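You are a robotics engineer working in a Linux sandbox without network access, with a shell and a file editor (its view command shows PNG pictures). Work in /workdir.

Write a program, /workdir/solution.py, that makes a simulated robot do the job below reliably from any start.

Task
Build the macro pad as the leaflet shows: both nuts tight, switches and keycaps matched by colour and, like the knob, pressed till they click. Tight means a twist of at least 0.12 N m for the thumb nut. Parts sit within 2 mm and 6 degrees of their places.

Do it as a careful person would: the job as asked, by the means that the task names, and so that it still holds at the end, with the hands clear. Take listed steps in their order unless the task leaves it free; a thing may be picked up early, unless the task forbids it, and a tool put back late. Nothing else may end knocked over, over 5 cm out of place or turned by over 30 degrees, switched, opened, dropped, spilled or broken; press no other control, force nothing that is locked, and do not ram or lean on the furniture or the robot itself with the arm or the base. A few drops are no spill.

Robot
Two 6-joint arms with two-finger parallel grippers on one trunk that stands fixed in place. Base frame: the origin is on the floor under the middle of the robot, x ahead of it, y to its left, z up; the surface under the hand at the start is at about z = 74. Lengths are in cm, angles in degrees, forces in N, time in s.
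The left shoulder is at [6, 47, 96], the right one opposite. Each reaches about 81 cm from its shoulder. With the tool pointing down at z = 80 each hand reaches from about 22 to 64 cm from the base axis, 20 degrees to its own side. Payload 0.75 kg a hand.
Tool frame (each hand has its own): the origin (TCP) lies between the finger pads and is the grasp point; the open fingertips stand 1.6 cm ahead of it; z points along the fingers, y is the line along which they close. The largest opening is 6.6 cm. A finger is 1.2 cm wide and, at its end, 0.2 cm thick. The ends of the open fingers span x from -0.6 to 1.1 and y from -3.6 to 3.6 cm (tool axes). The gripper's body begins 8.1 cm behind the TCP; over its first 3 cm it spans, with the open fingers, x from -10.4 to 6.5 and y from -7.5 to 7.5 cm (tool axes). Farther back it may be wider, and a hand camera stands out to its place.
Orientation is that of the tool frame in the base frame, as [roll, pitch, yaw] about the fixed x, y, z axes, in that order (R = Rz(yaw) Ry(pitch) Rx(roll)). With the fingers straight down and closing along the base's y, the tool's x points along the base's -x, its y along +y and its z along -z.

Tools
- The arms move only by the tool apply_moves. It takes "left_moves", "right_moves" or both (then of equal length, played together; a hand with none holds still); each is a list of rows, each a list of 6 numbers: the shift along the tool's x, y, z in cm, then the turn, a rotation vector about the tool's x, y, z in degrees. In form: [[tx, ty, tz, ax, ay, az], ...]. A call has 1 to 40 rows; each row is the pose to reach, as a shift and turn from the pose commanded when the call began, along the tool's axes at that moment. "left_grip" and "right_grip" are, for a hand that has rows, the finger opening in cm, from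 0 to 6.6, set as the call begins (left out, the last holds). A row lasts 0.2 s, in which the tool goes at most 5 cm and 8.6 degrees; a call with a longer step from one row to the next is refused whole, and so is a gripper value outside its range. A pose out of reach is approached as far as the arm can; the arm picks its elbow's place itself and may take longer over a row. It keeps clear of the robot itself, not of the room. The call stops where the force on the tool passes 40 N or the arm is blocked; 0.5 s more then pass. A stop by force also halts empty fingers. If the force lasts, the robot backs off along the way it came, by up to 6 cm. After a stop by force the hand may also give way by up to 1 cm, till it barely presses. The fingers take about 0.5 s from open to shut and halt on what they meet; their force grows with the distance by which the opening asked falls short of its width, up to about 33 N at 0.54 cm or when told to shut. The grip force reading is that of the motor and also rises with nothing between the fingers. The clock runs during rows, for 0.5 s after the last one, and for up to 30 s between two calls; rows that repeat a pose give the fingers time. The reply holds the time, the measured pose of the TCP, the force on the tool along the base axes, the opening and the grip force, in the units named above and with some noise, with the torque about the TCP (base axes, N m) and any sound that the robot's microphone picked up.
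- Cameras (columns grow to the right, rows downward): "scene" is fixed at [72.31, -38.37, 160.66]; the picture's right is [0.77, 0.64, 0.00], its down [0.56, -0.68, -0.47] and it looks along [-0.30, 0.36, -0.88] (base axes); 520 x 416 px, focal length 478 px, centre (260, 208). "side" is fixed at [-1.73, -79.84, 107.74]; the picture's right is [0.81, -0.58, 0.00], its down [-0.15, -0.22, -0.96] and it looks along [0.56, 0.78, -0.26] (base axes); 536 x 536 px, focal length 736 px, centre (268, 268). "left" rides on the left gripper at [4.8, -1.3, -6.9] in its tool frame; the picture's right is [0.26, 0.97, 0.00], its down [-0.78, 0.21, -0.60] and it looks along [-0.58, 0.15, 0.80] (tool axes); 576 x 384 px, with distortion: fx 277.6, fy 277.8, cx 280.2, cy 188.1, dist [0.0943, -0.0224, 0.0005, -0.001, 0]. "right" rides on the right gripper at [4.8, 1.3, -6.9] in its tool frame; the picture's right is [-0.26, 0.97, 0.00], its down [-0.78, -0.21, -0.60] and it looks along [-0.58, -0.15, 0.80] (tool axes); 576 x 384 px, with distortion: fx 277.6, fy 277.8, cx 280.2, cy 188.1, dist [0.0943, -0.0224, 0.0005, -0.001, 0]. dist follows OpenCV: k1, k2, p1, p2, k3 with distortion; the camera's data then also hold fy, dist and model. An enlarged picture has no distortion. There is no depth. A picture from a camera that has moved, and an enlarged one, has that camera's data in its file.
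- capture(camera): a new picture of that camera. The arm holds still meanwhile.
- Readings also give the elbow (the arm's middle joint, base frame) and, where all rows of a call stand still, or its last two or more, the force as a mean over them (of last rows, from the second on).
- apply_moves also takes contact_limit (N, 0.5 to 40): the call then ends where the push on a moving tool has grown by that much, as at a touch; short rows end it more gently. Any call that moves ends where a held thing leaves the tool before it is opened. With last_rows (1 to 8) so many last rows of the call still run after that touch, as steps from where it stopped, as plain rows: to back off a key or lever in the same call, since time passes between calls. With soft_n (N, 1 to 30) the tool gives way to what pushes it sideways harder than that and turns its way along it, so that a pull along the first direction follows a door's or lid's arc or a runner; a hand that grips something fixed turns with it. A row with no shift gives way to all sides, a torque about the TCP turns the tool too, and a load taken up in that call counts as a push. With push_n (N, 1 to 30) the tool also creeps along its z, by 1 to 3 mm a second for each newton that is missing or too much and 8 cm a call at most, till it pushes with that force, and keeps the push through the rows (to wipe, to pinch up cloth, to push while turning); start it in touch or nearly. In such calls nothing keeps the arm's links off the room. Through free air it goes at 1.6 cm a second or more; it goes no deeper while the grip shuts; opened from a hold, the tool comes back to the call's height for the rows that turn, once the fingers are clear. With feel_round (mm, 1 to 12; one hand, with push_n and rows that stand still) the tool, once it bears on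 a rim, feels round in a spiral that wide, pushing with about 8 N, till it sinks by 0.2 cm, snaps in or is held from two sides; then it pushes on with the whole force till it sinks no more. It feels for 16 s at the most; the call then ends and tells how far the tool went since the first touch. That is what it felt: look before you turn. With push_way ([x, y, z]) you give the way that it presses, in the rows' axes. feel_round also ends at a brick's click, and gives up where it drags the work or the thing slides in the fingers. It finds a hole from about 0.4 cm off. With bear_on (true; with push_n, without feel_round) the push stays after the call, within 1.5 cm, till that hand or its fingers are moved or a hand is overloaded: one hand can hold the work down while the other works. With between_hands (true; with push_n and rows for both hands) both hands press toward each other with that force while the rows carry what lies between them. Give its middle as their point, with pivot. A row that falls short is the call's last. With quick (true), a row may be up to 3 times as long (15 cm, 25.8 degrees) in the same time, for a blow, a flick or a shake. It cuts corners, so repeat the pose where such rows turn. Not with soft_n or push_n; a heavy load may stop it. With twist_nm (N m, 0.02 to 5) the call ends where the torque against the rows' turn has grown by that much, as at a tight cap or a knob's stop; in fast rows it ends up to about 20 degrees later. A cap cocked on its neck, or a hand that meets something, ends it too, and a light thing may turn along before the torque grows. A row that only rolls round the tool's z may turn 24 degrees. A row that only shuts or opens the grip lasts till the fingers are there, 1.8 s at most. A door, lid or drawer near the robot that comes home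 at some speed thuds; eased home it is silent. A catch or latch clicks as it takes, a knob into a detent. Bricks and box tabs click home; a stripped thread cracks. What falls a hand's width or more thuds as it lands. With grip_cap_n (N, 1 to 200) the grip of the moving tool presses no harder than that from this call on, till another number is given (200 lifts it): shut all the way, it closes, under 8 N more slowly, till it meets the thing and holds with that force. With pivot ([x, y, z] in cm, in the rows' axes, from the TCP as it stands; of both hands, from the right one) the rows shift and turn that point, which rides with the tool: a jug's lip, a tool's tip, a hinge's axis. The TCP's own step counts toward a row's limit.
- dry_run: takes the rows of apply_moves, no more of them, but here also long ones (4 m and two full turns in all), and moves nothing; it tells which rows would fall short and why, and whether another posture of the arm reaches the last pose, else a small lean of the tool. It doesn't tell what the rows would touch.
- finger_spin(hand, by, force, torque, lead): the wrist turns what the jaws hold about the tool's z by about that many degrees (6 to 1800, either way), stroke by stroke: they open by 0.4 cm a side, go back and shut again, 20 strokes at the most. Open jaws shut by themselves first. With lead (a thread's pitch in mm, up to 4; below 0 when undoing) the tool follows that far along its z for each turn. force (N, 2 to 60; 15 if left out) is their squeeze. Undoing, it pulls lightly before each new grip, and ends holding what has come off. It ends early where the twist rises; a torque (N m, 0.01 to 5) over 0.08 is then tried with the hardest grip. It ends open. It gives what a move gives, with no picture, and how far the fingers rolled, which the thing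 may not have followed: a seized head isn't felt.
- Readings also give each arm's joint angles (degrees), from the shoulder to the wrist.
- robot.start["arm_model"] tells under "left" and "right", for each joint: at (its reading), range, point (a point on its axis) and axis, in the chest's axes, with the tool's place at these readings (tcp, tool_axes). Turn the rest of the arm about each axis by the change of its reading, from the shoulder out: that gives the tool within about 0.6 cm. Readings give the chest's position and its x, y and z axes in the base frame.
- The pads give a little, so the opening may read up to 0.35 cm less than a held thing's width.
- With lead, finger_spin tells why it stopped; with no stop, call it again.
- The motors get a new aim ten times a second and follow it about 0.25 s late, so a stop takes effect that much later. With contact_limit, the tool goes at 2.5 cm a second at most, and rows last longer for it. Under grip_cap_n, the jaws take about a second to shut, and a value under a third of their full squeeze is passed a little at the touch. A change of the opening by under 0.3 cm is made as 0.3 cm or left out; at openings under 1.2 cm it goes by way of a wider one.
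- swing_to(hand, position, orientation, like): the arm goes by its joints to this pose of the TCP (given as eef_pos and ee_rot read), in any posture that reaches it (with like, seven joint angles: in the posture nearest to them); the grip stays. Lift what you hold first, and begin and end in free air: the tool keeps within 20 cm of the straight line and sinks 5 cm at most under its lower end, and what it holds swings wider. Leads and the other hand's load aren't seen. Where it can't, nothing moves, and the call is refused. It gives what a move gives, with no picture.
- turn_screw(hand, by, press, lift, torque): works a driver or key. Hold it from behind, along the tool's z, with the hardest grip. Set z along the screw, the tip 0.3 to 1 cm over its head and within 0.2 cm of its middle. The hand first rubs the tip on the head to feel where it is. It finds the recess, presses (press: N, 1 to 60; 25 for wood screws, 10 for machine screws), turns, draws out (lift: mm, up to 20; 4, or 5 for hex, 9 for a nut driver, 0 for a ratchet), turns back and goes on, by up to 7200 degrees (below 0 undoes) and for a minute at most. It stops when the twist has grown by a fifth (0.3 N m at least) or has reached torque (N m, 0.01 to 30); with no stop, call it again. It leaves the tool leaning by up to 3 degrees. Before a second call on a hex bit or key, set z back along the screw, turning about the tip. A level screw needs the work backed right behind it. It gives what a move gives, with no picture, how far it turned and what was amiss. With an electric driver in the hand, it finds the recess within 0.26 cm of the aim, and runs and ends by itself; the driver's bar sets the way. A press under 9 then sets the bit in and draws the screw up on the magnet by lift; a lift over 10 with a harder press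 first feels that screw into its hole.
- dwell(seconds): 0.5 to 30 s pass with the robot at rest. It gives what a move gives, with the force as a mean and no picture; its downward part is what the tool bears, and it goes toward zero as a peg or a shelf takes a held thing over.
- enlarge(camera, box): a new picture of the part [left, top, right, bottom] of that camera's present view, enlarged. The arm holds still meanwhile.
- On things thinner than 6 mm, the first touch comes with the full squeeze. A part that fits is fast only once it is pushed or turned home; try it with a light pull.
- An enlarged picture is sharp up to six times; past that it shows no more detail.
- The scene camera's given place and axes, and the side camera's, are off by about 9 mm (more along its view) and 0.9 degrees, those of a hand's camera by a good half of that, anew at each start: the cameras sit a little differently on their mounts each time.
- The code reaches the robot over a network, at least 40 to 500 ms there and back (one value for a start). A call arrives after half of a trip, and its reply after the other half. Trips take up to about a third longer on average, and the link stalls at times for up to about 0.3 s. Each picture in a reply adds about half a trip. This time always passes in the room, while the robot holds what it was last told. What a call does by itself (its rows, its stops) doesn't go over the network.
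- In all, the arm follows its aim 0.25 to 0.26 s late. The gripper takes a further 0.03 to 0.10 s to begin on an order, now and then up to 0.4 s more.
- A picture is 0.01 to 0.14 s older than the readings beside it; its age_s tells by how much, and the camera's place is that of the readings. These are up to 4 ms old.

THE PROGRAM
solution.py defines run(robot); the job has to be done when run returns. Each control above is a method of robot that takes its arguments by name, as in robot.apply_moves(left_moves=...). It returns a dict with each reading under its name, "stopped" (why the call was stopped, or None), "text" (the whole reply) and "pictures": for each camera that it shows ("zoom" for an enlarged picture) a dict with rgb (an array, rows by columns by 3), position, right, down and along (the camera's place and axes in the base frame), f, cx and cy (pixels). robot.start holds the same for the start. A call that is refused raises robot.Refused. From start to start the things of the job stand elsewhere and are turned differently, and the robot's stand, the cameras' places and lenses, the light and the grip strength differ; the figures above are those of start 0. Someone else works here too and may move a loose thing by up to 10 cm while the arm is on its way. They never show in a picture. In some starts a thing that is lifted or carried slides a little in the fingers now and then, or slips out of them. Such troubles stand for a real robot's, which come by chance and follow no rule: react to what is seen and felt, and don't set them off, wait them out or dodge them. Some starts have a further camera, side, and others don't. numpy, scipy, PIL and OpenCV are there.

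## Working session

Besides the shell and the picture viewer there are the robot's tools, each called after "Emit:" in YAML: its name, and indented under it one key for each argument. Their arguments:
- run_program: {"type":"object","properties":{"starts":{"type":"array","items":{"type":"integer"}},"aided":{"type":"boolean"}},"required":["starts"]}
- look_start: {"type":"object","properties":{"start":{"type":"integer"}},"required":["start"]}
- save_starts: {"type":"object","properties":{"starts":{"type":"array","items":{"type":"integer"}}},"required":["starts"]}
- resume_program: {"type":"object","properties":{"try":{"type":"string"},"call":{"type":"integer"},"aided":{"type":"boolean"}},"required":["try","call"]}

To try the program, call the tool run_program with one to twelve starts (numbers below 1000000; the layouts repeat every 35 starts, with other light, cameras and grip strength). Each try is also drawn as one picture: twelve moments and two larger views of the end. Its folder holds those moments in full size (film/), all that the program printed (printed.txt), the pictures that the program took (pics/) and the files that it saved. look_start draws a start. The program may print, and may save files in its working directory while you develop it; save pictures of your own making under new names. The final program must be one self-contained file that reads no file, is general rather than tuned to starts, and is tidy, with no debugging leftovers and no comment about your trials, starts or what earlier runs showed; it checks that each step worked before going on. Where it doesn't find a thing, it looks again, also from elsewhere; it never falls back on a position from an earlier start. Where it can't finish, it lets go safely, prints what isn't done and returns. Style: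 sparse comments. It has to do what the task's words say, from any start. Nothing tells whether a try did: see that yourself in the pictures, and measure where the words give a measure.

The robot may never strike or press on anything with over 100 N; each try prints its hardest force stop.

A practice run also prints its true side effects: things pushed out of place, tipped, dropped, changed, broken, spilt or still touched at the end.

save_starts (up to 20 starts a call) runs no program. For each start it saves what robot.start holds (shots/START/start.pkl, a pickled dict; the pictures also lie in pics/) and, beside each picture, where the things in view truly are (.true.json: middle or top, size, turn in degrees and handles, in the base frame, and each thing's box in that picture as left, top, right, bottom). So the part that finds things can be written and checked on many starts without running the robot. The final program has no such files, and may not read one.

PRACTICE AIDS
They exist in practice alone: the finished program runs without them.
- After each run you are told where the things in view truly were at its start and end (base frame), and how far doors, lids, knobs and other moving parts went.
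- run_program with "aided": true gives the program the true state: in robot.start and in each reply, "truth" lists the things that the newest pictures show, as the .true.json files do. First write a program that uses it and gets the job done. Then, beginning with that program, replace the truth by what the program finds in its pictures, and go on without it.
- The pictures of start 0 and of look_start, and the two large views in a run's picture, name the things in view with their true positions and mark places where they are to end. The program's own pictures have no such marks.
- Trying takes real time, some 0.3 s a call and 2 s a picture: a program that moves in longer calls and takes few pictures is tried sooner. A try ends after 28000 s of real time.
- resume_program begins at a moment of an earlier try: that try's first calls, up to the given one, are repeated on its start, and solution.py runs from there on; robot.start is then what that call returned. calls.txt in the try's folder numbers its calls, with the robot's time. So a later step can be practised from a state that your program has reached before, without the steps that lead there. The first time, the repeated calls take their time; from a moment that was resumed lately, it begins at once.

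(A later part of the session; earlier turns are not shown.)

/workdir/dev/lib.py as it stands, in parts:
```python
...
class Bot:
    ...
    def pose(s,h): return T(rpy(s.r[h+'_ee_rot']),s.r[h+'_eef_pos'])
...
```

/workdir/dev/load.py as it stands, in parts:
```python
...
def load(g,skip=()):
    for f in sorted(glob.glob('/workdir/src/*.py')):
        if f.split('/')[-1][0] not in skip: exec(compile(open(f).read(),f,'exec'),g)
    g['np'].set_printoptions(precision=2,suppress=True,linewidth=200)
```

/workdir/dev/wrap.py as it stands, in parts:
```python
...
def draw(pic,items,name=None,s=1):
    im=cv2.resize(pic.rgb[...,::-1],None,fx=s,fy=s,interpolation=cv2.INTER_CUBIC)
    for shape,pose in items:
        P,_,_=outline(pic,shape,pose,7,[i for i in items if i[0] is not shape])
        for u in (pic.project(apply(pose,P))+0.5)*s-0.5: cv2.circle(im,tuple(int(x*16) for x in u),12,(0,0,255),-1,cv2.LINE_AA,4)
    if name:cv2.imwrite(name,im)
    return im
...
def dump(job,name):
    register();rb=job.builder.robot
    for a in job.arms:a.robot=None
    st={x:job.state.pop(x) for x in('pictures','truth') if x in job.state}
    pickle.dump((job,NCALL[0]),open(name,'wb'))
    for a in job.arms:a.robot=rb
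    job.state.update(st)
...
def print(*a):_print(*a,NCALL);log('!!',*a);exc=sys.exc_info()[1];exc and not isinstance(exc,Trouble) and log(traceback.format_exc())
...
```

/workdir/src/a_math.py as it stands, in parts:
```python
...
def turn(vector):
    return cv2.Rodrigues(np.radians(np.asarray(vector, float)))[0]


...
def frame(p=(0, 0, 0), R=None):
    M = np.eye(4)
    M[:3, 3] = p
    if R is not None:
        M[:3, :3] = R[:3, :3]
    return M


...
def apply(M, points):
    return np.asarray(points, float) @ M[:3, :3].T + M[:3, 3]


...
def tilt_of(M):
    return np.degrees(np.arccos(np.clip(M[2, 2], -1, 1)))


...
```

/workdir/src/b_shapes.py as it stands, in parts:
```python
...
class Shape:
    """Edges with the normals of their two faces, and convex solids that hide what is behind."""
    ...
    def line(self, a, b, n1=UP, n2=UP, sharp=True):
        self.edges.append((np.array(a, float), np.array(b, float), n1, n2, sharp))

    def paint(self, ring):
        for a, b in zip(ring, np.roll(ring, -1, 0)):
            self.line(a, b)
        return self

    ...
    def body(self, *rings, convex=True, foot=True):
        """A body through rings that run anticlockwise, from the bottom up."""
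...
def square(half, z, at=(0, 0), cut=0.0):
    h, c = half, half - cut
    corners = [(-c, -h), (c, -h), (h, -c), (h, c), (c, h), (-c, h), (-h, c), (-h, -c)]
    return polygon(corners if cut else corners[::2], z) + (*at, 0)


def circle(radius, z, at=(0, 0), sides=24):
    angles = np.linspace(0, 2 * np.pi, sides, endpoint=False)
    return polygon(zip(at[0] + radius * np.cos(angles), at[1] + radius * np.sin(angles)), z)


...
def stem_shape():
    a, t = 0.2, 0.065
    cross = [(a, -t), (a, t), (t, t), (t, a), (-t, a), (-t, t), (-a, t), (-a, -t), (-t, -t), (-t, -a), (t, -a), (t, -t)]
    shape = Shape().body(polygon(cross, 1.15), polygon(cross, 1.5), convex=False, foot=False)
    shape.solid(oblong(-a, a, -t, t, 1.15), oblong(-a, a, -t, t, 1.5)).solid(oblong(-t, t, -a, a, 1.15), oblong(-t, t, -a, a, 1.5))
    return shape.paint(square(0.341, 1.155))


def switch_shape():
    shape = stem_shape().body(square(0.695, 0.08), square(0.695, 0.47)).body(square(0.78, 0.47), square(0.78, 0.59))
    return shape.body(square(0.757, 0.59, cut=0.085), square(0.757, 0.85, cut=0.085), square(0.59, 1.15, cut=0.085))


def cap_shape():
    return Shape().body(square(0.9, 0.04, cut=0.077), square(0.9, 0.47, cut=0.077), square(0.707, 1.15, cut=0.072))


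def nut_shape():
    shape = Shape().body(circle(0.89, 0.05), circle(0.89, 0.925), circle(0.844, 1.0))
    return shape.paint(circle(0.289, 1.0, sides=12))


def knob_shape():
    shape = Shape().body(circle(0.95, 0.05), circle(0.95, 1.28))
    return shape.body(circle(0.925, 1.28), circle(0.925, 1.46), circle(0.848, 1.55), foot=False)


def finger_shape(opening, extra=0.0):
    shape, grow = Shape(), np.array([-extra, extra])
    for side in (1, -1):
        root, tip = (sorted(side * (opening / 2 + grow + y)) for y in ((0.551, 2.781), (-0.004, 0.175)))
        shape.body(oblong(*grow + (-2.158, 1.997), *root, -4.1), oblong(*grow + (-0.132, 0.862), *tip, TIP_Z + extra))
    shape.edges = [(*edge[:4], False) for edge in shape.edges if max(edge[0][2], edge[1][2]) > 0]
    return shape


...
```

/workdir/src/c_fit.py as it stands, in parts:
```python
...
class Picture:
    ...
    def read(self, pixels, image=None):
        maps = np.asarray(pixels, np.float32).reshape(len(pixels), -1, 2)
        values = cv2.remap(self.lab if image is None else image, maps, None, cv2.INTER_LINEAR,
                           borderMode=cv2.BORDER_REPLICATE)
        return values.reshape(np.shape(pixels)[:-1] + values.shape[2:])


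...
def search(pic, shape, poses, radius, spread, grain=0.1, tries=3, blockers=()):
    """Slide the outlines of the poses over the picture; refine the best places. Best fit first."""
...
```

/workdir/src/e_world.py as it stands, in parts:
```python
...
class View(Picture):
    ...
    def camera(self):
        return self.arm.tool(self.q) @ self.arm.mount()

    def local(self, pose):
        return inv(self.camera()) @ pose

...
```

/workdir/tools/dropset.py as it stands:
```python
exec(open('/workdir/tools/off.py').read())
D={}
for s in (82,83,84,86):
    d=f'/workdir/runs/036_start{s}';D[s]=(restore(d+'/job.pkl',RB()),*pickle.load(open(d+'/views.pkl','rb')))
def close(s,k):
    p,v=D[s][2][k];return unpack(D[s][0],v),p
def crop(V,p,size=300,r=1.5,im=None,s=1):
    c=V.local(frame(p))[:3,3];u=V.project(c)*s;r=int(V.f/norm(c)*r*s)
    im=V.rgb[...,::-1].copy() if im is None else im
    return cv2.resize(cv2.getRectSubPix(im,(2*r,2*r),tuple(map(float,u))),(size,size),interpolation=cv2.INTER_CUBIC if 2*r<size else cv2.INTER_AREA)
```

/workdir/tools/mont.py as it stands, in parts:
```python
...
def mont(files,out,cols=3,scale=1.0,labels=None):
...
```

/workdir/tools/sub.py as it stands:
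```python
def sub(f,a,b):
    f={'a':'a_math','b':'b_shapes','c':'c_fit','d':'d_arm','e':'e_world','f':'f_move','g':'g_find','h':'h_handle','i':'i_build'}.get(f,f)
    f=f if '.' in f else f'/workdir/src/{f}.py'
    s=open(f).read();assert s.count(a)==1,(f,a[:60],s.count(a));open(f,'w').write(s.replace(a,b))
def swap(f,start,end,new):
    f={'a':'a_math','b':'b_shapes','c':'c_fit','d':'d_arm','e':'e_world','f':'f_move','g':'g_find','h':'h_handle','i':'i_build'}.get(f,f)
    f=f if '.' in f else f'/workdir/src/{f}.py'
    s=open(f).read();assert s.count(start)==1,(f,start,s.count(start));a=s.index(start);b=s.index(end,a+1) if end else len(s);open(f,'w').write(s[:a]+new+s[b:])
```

View /tmp/a.png

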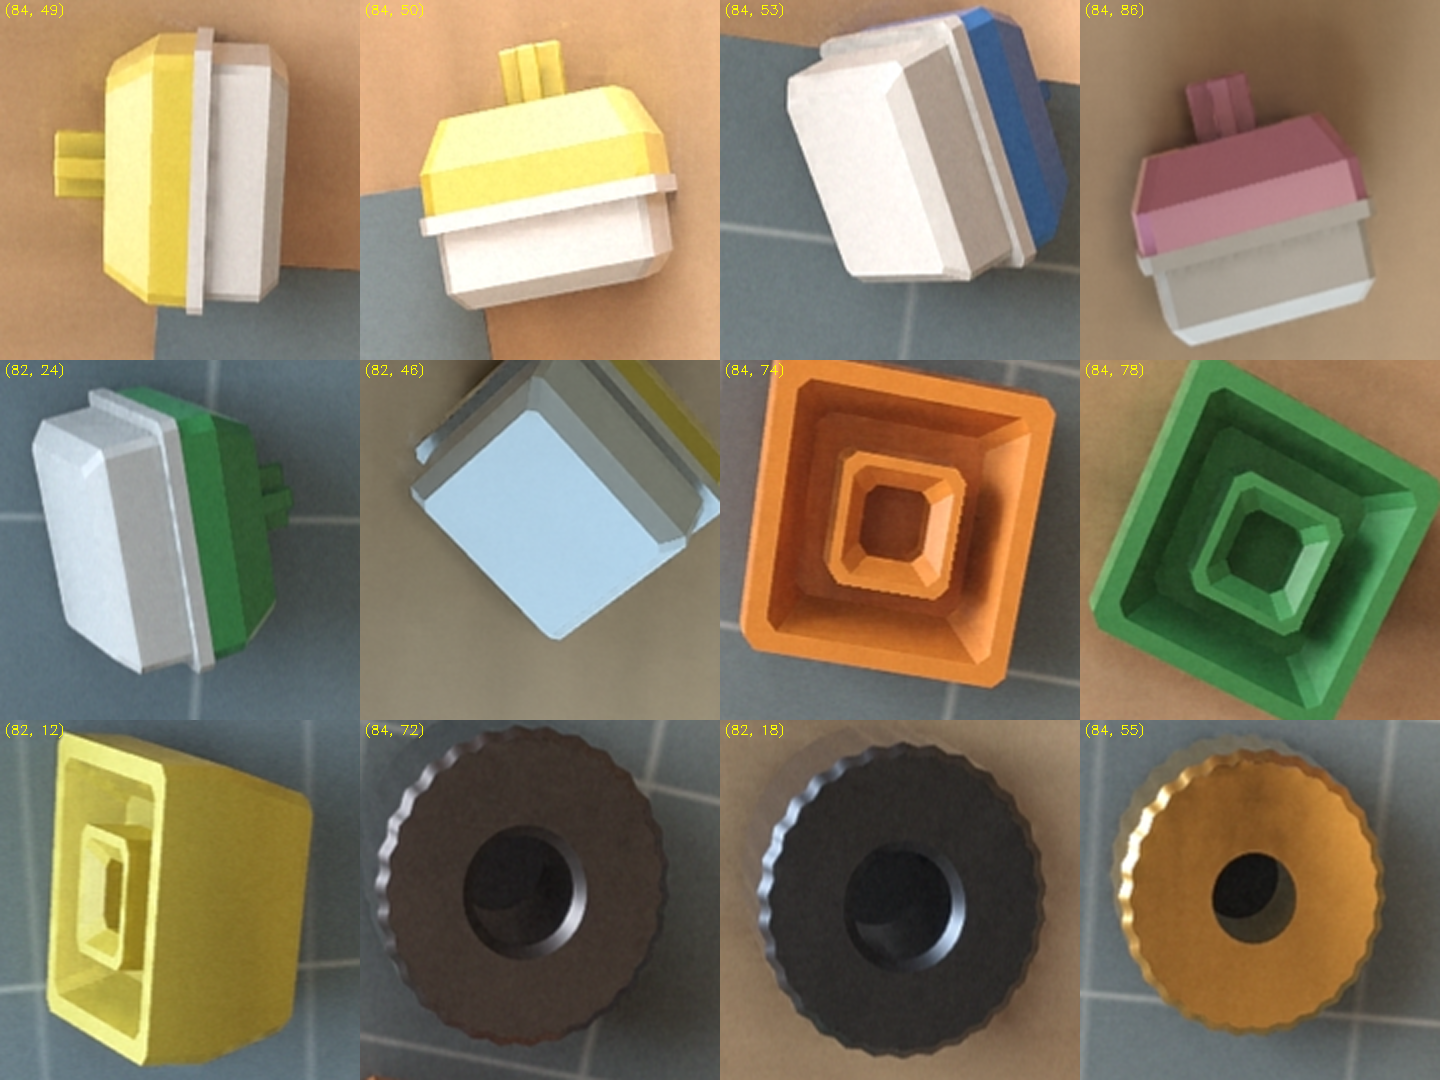

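View /tmp/d83.png

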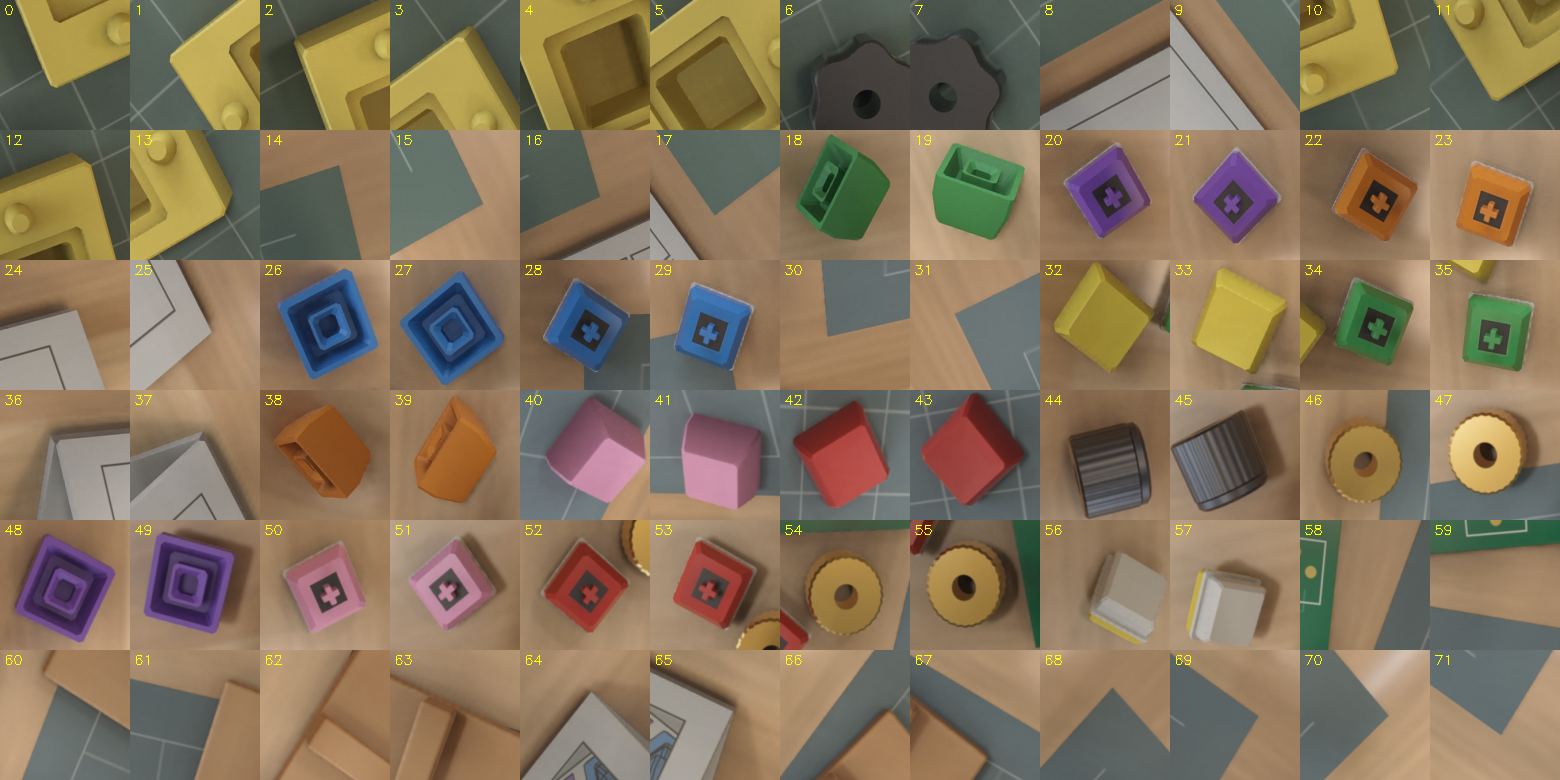

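View /tmp/d86.png

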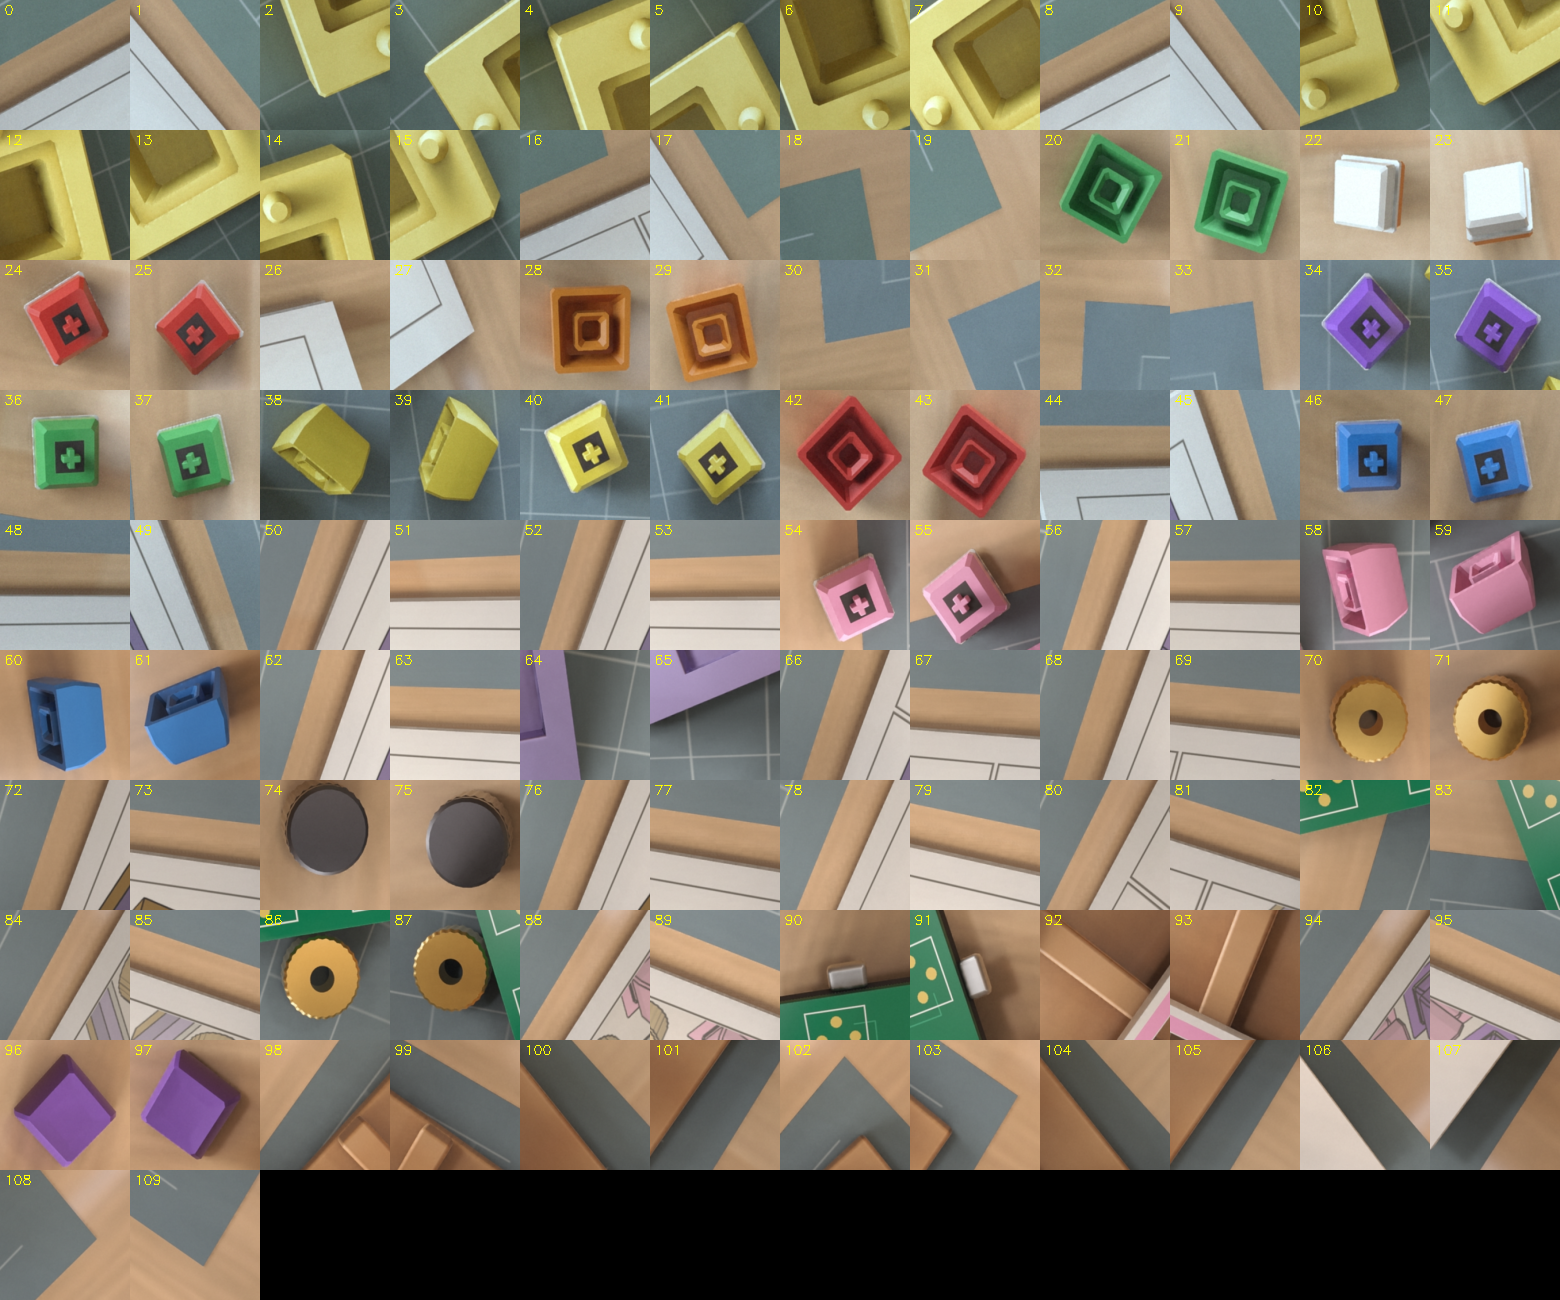

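```bash
cd /workdir; cp -r src /tmp/src_ctx7a; cat > /tmp/e3.py <<'EOF'
from sub import *
sub('b','''    def paint(self, ring):
        for a, b in zip(ring, np.roll(ring, -1, 0)):
            self.line(a, b)
        return self''','''    def paint(self, ring, normal=UP):
        for a, b in zip(ring, np.roll(ring, -1, 0)):
            self.line(a, b, normal, normal)
        return self''')
swap('b','def switch_shape():','def finger_shape','''def switch_shape():
    shape = stem_shape().body(square(0.58, 0, cut=0.06), square(0.69, 0.15, cut=0.07), square(0.69, 0.48, cut=0.07))
    shape.body(square(0.78, 0.48), square(0.78, 0.59))
    return shape.body(square(0.757, 0.59, cut=0.085), square(0.757, 0.85, cut=0.085), square(0.59, 1.15, cut=0.085))


def cap_shape():
    shape = Shape().body(square(0.9, 0.02, cut=0.077), square(0.9, 0.47, cut=0.077), square(0.707, 1.15, cut=0.072))
    return shape.paint(square(0.77, 0.02, cut=0.07), -UP).paint(square(0.38, 0.02, cut=0.08), -UP)


def nut_shape():
    shape = Shape().body(circle(0.89, 0.05), circle(0.89, 0.925), circle(0.844, 1.0))
    return shape.paint(circle(0.289, 1.0, sides=12)).paint(circle(0.37, 0.05, sides=12), -UP)


def knob_shape():
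    shape = Shape().body(circle(0.95, 0.05), circle(0.95, 1.28)).paint(circle(0.39, 0.05, sides=12), -UP)
    return shape.body(circle(0.925, 1.28), circle(0.925, 1.46), circle(0.848, 1.55), foot=False)


''')
EOF
PYTHONPATH=tools python /tmp/e3.py
cat >> tools/dropset.py <<'EOF'
LAB={82:'6 pink switch 90,10 pink cap 100,12 yellow cap 100,18 - knob 180,24 green switch 120,34 - nut 180,36 orange cap 100,40 red cap 100,42 purple switch 140,46 yellow switch 140,4 orange switch 0,14 green cap 0,22 blue cap 0,26 purple cap 0,38 red switch 0,44 - nut 0,50 blue switch 0',
83:'18 green cap 100,26 blue cap 180,38 orange cap 100,40 pink cap 100,44 - knob 90,48 purple cap 180,56 yellow switch 140,20 purple switch 0,22 orange switch 0,28 blue switch 0,32 yellow cap 0,34 green switch 0,42 red cap 0,46 - nut 0,50 pink switch 0,52 red switch 0,54 - nut 0',
84:'49 yellow switch 90,53 blue switch 120,72 - knob 180,74 orange cap 180,78 green cap 180,80 red switch 120,86 pink switch 90,30 red cap 0,37 yellow cap 0,55 - nut 0,59 purple cap 0,65 blue cap 0,68 green switch 0,82 pink cap 0,90 - nut 0,92 orange switch 0,94 purple switch 0',
86:'20 green cap 180,22 orange switch 140,28 orange cap 180,38 yellow cap 100,42 red cap 180,58 pink cap 100,60 blue cap 100,24 red switch 0,34 purple switch 0,36 green switch 0,40 yellow switch 0,46 blue switch 0,54 pink switch 0,70 - nut 0,74 - knob 0,86 - nut 0,96 purple cap 0'}
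ITEMS=[(s,int(k)+j,None if c=='-' else c,kind,int(t)) for s,l in LAB.items() for k,c,kind,t in (x.split() for x in l.split(',')) for j in (0,1)]
EOF
cat > /tmp/t4.py <<'EOF'
exec(open('/workdir/tools/dropset.py').read())
def attitudes(kind):
    return [turn((0,0,h))@turn((t,0,0))@turn((0,0,s)) for t in (0,25,50,75,95,115,138,160,180) for s in ((0,) if kind in ROUND or t%180==0 else (0,))
            for h in np.arange(0,360 if t%180 else 1 if kind in ROUND else 90,15)]
ims=[];lab=[];res={}
for s,k,c,kind,t in ITEMS:
    if t==0:continue
    v,p=close(s,k);t0=time.time()
    fs=search(v,SHAPES[kind],[v.local(frame(p,R)@frame(-MIDDLE)) for R in attitudes(kind)],1.2,(.5,.5,.5,15,15,15),0.06,10)
    f=fs[0];P=v.camera()@f.pose;res[s,k]=f.pose
    alt=max([g.score for g in fs if np.degrees(np.arccos(min(1,g.pose[:3,2]@f.pose[:3,2])))>25]+[0])
    print(s,k,c,kind,t,'->',round(tilt_of(P)),round(f.score,2),'alt',round(alt,2),'low',round(apply(P,SHAPES[kind].points)[:,2].min()-TABLE,2),'slope',np.abs(P[2,:2]).min().round(2),round(time.time()-t0,1))
    ims.append(crop(v,p,200,1.6,draw(v,[(SHAPES[kind],f.pose)],s=1.5),1.5));lab.append(f'{s} {k} {t}>{tilt_of(P):.0f} {f.score:.2f}')
mont(ims,'/tmp/a.png',8,1,lab);pickle.dump(res,open('/tmp/res.pkl','wb'))
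EOF
python /tmp/t4.py
```

```text
82 6 pink switch 90 -> 100 0.71 alt 0.45 low 0.2 slope 0.0 0.4
82 7 pink switch 90 -> 99 0.69 alt 0.38 low 0.14 slope 0.03 0.4
82 10 pink cap 100 -> 107 0.69 alt 0.4 low 0.11 slope 0.0 0.3
82 11 pink cap 100 -> 107 0.67 alt 0.42 low 0.11 slope 0.0 0.3
82 12 yellow cap 100 -> 106 0.78 alt 0.43 low 0.14 slope 0.01 0.3
82 13 yellow cap 100 -> 106 0.77 alt 0.46 low 0.12 slope 0.01 0.3
82 18 None knob 180 -> 12 0.61 alt 0 low -0.15 slope 0.07 0.3
82 19 None knob 180 -> 179 0.71 alt 0.62 low -0.19 slope 0.0 0.3
82 24 green switch 120 -> 100 0.61 alt 0.36 low 0.09 slope 0.0 0.4
82 25 green switch 120 -> 100 0.61 alt 0.31 low 0.17 slope 0.01 0.4
82 34 None nut 180 -> 0 0.73 alt 0.67 low 0.19 slope 0.0 0.3
82 35 None nut 180 -> 0 0.75 alt 0.74 low 0.17 slope 0.0 0.2
82 36 orange cap 100 -> 107 0.75 alt 0.43 low 0.24 slope 0.0 0.3
82 37 orange cap 100 -> 107 0.74 alt 0.45 low 0.24 slope 0.0 0.3
82 40 red cap 100 -> 105 0.76 alt 0.35 low 0.24 slope 0.0 0.3
82 41 red cap 100 -> 105 0.73 alt 0.33 low 0.24 slope 0.0 0.3
82 42 purple switch 140 -> 141 0.64 alt 0.48 low 0.31 slope 0.0 0.4
82 43 purple switch 140 -> 142 0.64 alt 0.49 low 0.34 slope 0.0 0.4
82 46 yellow switch 140 -> 142 0.65 alt 0.41 low 0.2 slope 0.03 0.4
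82 47 yellow switch 140 -> 142 0.67 alt 0.48 low 0.21 slope 0.03 0.4
83 18 green cap 100 -> 106 0.77 alt 0.41 low 0.12 slope 0.01 0.3
83 19 green cap 100 -> 106 0.74 alt 0.42 low 0.14 slope 0.01 0.3
83 26 blue cap 180 -> 179 0.78 alt 0.43 low 0.04 slope 0.01 0.3
83 27 blue cap 180 -> 179 0.8 alt 0.63 low 0.04 slope 0.01 0.3
83 38 orange cap 100 -> 106 0.57 alt 0.41 low 0.05 slope 0.0 0.3
83 39 orange cap 100 -> 106 0.54 alt 0.37 low 0.03 slope 0.0 0.3
83 40 pink cap 100 -> 0 0.75 alt 0.37 low 0.04 slope 0.0 0.3
83 41 pink cap 100 -> 0 0.76 alt 0.4 low -0.0 slope 0.0 0.2
83 44 None knob 90 -> 91 0.58 alt 0.41 low 0.63 slope 0.07 0.3
83 45 None knob 90 -> 90 0.56 alt 0.39 low 0.63 slope 0.01 0.3
83 48 purple cap 180 -> 173 0.71 alt 0.53 low -0.18 slope 0.02 0.3
83 49 purple cap 180 -> 173 0.71 alt 0.59 low -0.19 slope 0.02 0.3
83 56 yellow switch 140 -> 141 0.56 alt 0.38 low 0.34 slope 0.02 0.4
83 57 yellow switch 140 -> 141 0.61 alt 0.42 low 0.33 slope 0.02 0.4
84 49 yellow switch 90 -> 99 0.72 alt 0.42 low 0.01 slope 0.0 0.4
84 50 yellow switch 90 -> 99 0.74 alt 0.42 low 0.03 slope 0.0 0.4
84 53 blue switch 120 -> 119 0.61 alt 0.39 low 0.22 slope 0.01 0.4
84 54 blue switch 120 -> 119 0.62 alt 0.39 low 0.19 slope 0.01 0.4
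84 72 None knob 180 -> 11 0.57 alt 0.49 low 0.09 slope 0.02 0.3
84 73 None knob 180 -> 10 0.59 alt 0.58 low 0.15 slope 0.0 0.3
84 74 orange cap 180 -> 176 0.72 alt 0.54 low 0.01 slope 0.0 0.3
84 75 orange cap 180 -> 176 0.7 alt 0.58 low 0.0 slope 0.01 0.3
84 78 green cap 180 -> 179 0.82 alt 0.57 low -0.0 slope 0.0 0.3
84 79 green cap 180 -> 179 0.81 alt 0.6 low 0.04 slope 0.0 0.3
84 80 red switch 120 -> 100 0.59 alt 0.55 low 0.01 slope 0.0 0.4
84 81 red switch 120 -> 100 0.62 alt 0.32 low -0.01 slope 0.0 0.4
84 86 pink switch 90 -> 100 0.62 alt 0.37 low 0.21 slope 0.03 0.4
84 87 pink switch 90 -> 100 0.61 alt 0.33 low 0.26 slope 0.04 0.4
86 20 green cap 180 -> 179 0.78 alt 0.55 low 0.01 slope 0.01 0.3
86 21 green cap 180 -> 180 0.79 alt 0.66 low 0.03 slope 0.0 0.3
86 22 orange switch 140 -> 143 0.65 alt 0.49 low 0.21 slope 0.02 0.4
86 23 orange switch 140 -> 142 0.64 alt 0.5 low 0.21 slope 0.01 0.4
86 28 orange cap 180 -> 176 0.68 alt 0.59 low -0.19 slope 0.02 0.3
86 29 orange cap 180 -> 175 0.66 alt 0.52 low -0.13 slope 0.05 0.3
86 38 yellow cap 100 -> 107 0.73 alt 0.45 low 0.15 slope 0.0 0.3
86 39 yellow cap 100 -> 106 0.67 alt 0.46 low 0.1 slope 0.01 0.3
86 42 red cap 180 -> 179 0.74 alt 0.6 low -0.07 slope 0.0 0.3
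86 43 red cap 180 -> 180 0.75 alt 0.64 low -0.06 slope 0.0 0.3
86 58 pink cap 100 -> 106 0.7 alt 0.39 low 0.15 slope 0.0 0.3
86 59 pink cap 100 -> 106 0.71 alt 0.36 low 0.15 slope 0.0 0.3
86 60 blue cap 100 -> 105 0.72 alt 0.26 low 0.13 slope 0.0 0.3
86 61 blue cap 100 -> 105 0.7 alt 0.37 low 0.12 slope 0.0 0.3
```

View /tmp/a.png

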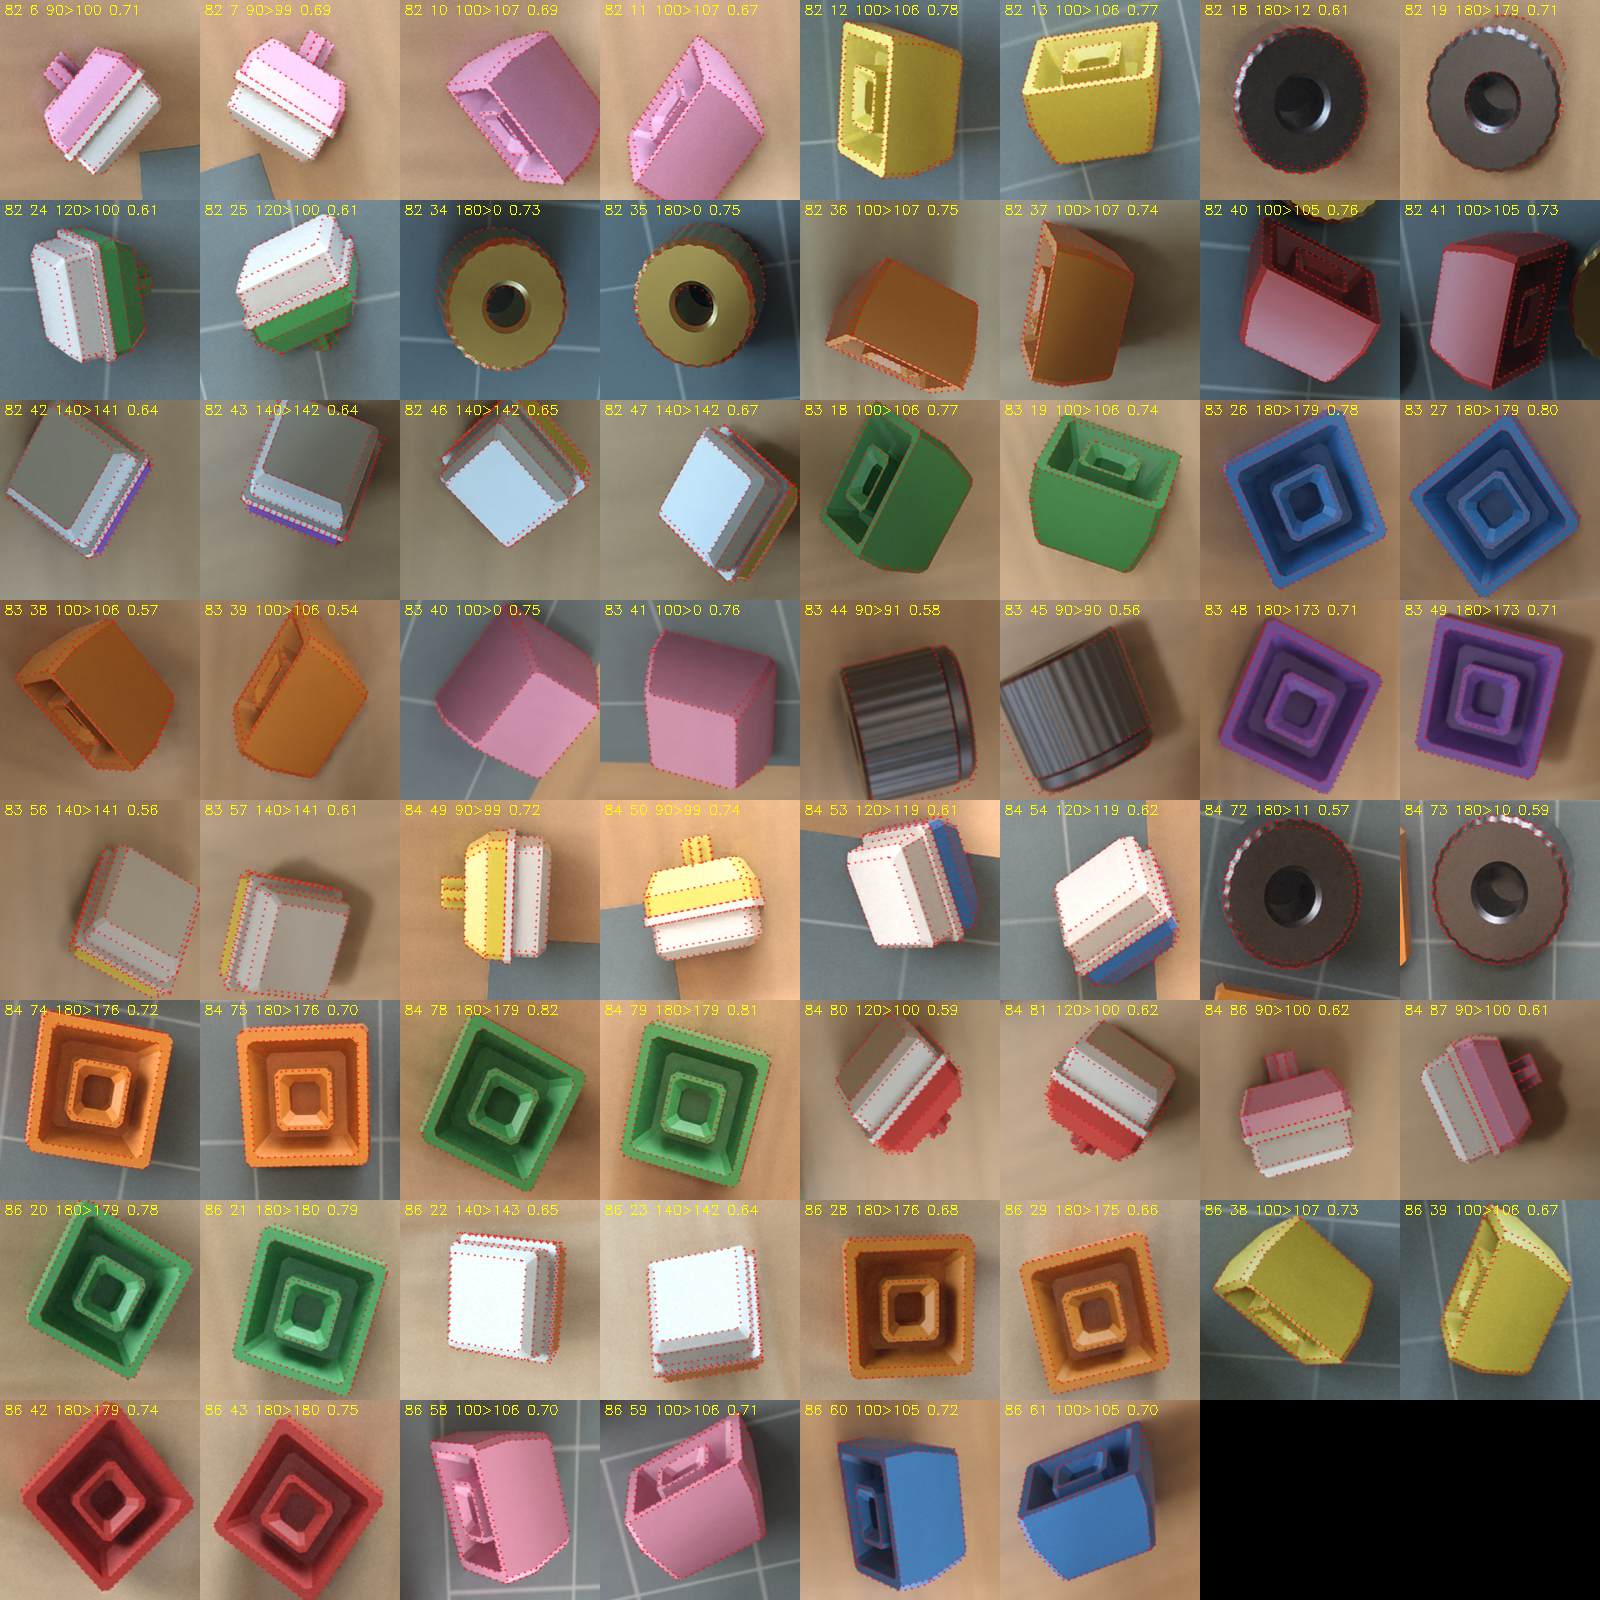

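```bash
cd /workdir; sed -i 's/40 pink cap 100,44/40 pink cap 0,44/' tools/dropset.py; cat > /tmp/t5.py <<'EOF'
exec(open('/workdir/tools/dropset.py').read())
res=pickle.load(open('/tmp/res.pkl','rb'))
V=[(close(s,k)[0],res[s,k]) for s,k,c,kind,t in ITEMS if t and kind=='switch']
def mk(b,z0,bc,h,zc,c,f0,f1,fh):
    shape = stem_shape().body(square(b, z0, cut=bc), square(h, zc, cut=c), square(h, f0, cut=c))
    shape.body(square(fh, f0), square(fh, f1))
    return shape.body(square(0.757, f1, cut=0.085), square(0.757, 0.85, cut=0.085), square(0.59, 1.15, cut=0.085))
def ev(p):
    sh=mk(*p);F=[fit(v,sh,P,(.5,.5,.5,15,15,15),.08,spacing=3) for v,P in V];return np.mean([f.score for f in F]),F,sh
p=np.array([.58,0,.06,.69,.15,.07,.48,.59,.78]);best=ev(p)[0]
for d in (.02,.02,.01,.01,.005):
    for i in range(len(p)):
        for sg in (1,-1):
            q=p.copy();q[i]+=sg*d;e=ev(q)[0]
            if e>best:best,p=e,q;break
    print(round(best,3),p.round(3).tolist(),flush=True)
e,F,sh=ev(p);print(np.array([(tilt_of(v.camera()@f.pose),apply(v.camera()@f.pose,sh.points)[:,2].min()-TABLE,f.score) for (v,_),f in zip(V,F)]).T)
V=[(close(s,k)[0],res[s,k]) for s,k,c,kind,t in ITEMS if t and kind=='cap']
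def mk(z0,i,ic,s,sz,sc):
    shape = Shape().body(square(0.9, z0, cut=0.077), square(0.9, 0.47, cut=0.077), square(0.707, 1.15, cut=0.072))
    return shape.paint(square(i, z0, cut=ic), -UP).paint(square(s, sz, cut=sc), -UP)
p=np.array([.02,.77,.07,.38,.02,.08]);best=ev(p)[0]
for d in (.02,.02,.01,.01):
    for i in range(len(p)):
        for sg in (1,-1):
            q=p.copy();q[i]+=sg*d;e=ev(q)[0]
            if e>best:best,p=e,q;break
    print(round(best,3),p.round(3).tolist(),flush=True)
e,F,sh=ev(p);print(np.array([(tilt_of(v.camera()@f.pose),apply(v.camera()@f.pose,sh.points)[:,2].min()-TABLE,f.score) for (v,_),f in zip(V,F)]).T)
EOF
python /tmp/t5.py
```

```text
0.662 [0.58, -0.02, 0.04, 0.71, 0.13, 0.05, 0.48, 0.61, 0.78]
0.718 [0.6, -0.02, 0.04, 0.71, 0.11, 0.05, 0.48, 0.61, 0.78]
0.738 [0.61, -0.02, 0.04, 0.71, 0.1, 0.05, 0.49, 0.6, 0.79]
0.738 [0.61, -0.02, 0.04, 0.71, 0.11, 0.06, 0.49, 0.6, 0.79]
0.741 [0.61, -0.015, 0.045, 0.71, 0.11, 0.055, 0.49, 0.6, 0.79]
[[ 96.96  96.93  99.    99.06 139.75 139.95 140.28 140.27 139.27 139.46  98.08  98.26 117.75 117.69  98.44  98.3   97.41  97.79 140.89 140.46]
 [ -0.06  -0.06  -0.05  -0.03  -0.16  -0.14  -0.19  -0.19  -0.06  -0.09  -0.1   -0.12  -0.14  -0.13  -0.28  -0.29  -0.     0.02  -0.15  -0.14]
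 [  0.83   0.8    0.76   0.75   0.74   0.75   0.74   0.74   0.57   0.64   0.87   0.87   0.74   0.73   0.72   0.75   0.7    0.66   0.73   0.72]]
0.792 [0.0, 0.77, 0.09, 0.4, 0.04, 0.08]
0.792 [0.0, 0.77, 0.09, 0.4, 0.04, 0.08]
0.792 [0.0, 0.77, 0.08, 0.4, 0.04, 0.08]
0.795 [0.0, 0.76, 0.07, 0.4, 0.04, 0.08]
[[106.71 106.81 106.34 106.48 106.64 106.58 105.41 105.49 105.9  105.92 178.63 178.73 106.59 106.39 172.55 172.44 175.9  175.78 178.48 178.16 178.99 178.77 175.22 174.91 106.72 106.29 179.34 178.82
  105.84 105.72 105.64 105.53]
 [  0.01   0.01   0.06   0.04   0.14   0.16   0.17   0.16   0.06   0.08   0.06   0.05  -0.11  -0.08  -0.15  -0.15   0.03   0.02   0.01   0.05   0.02   0.03  -0.17  -0.12   0.04   0.03  -0.06  -0.05
    0.07   0.07   0.05   0.04]
 [  0.71   0.7    0.82   0.82   0.76   0.77   0.84   0.79   0.82   0.8    0.9    0.9    0.59   0.56   0.82   0.84   0.84   0.82   0.93   0.92   0.89   0.89   0.76   0.76   0.74   0.71   0.83   0.84
    0.75   0.78   0.78   0.77]]
```

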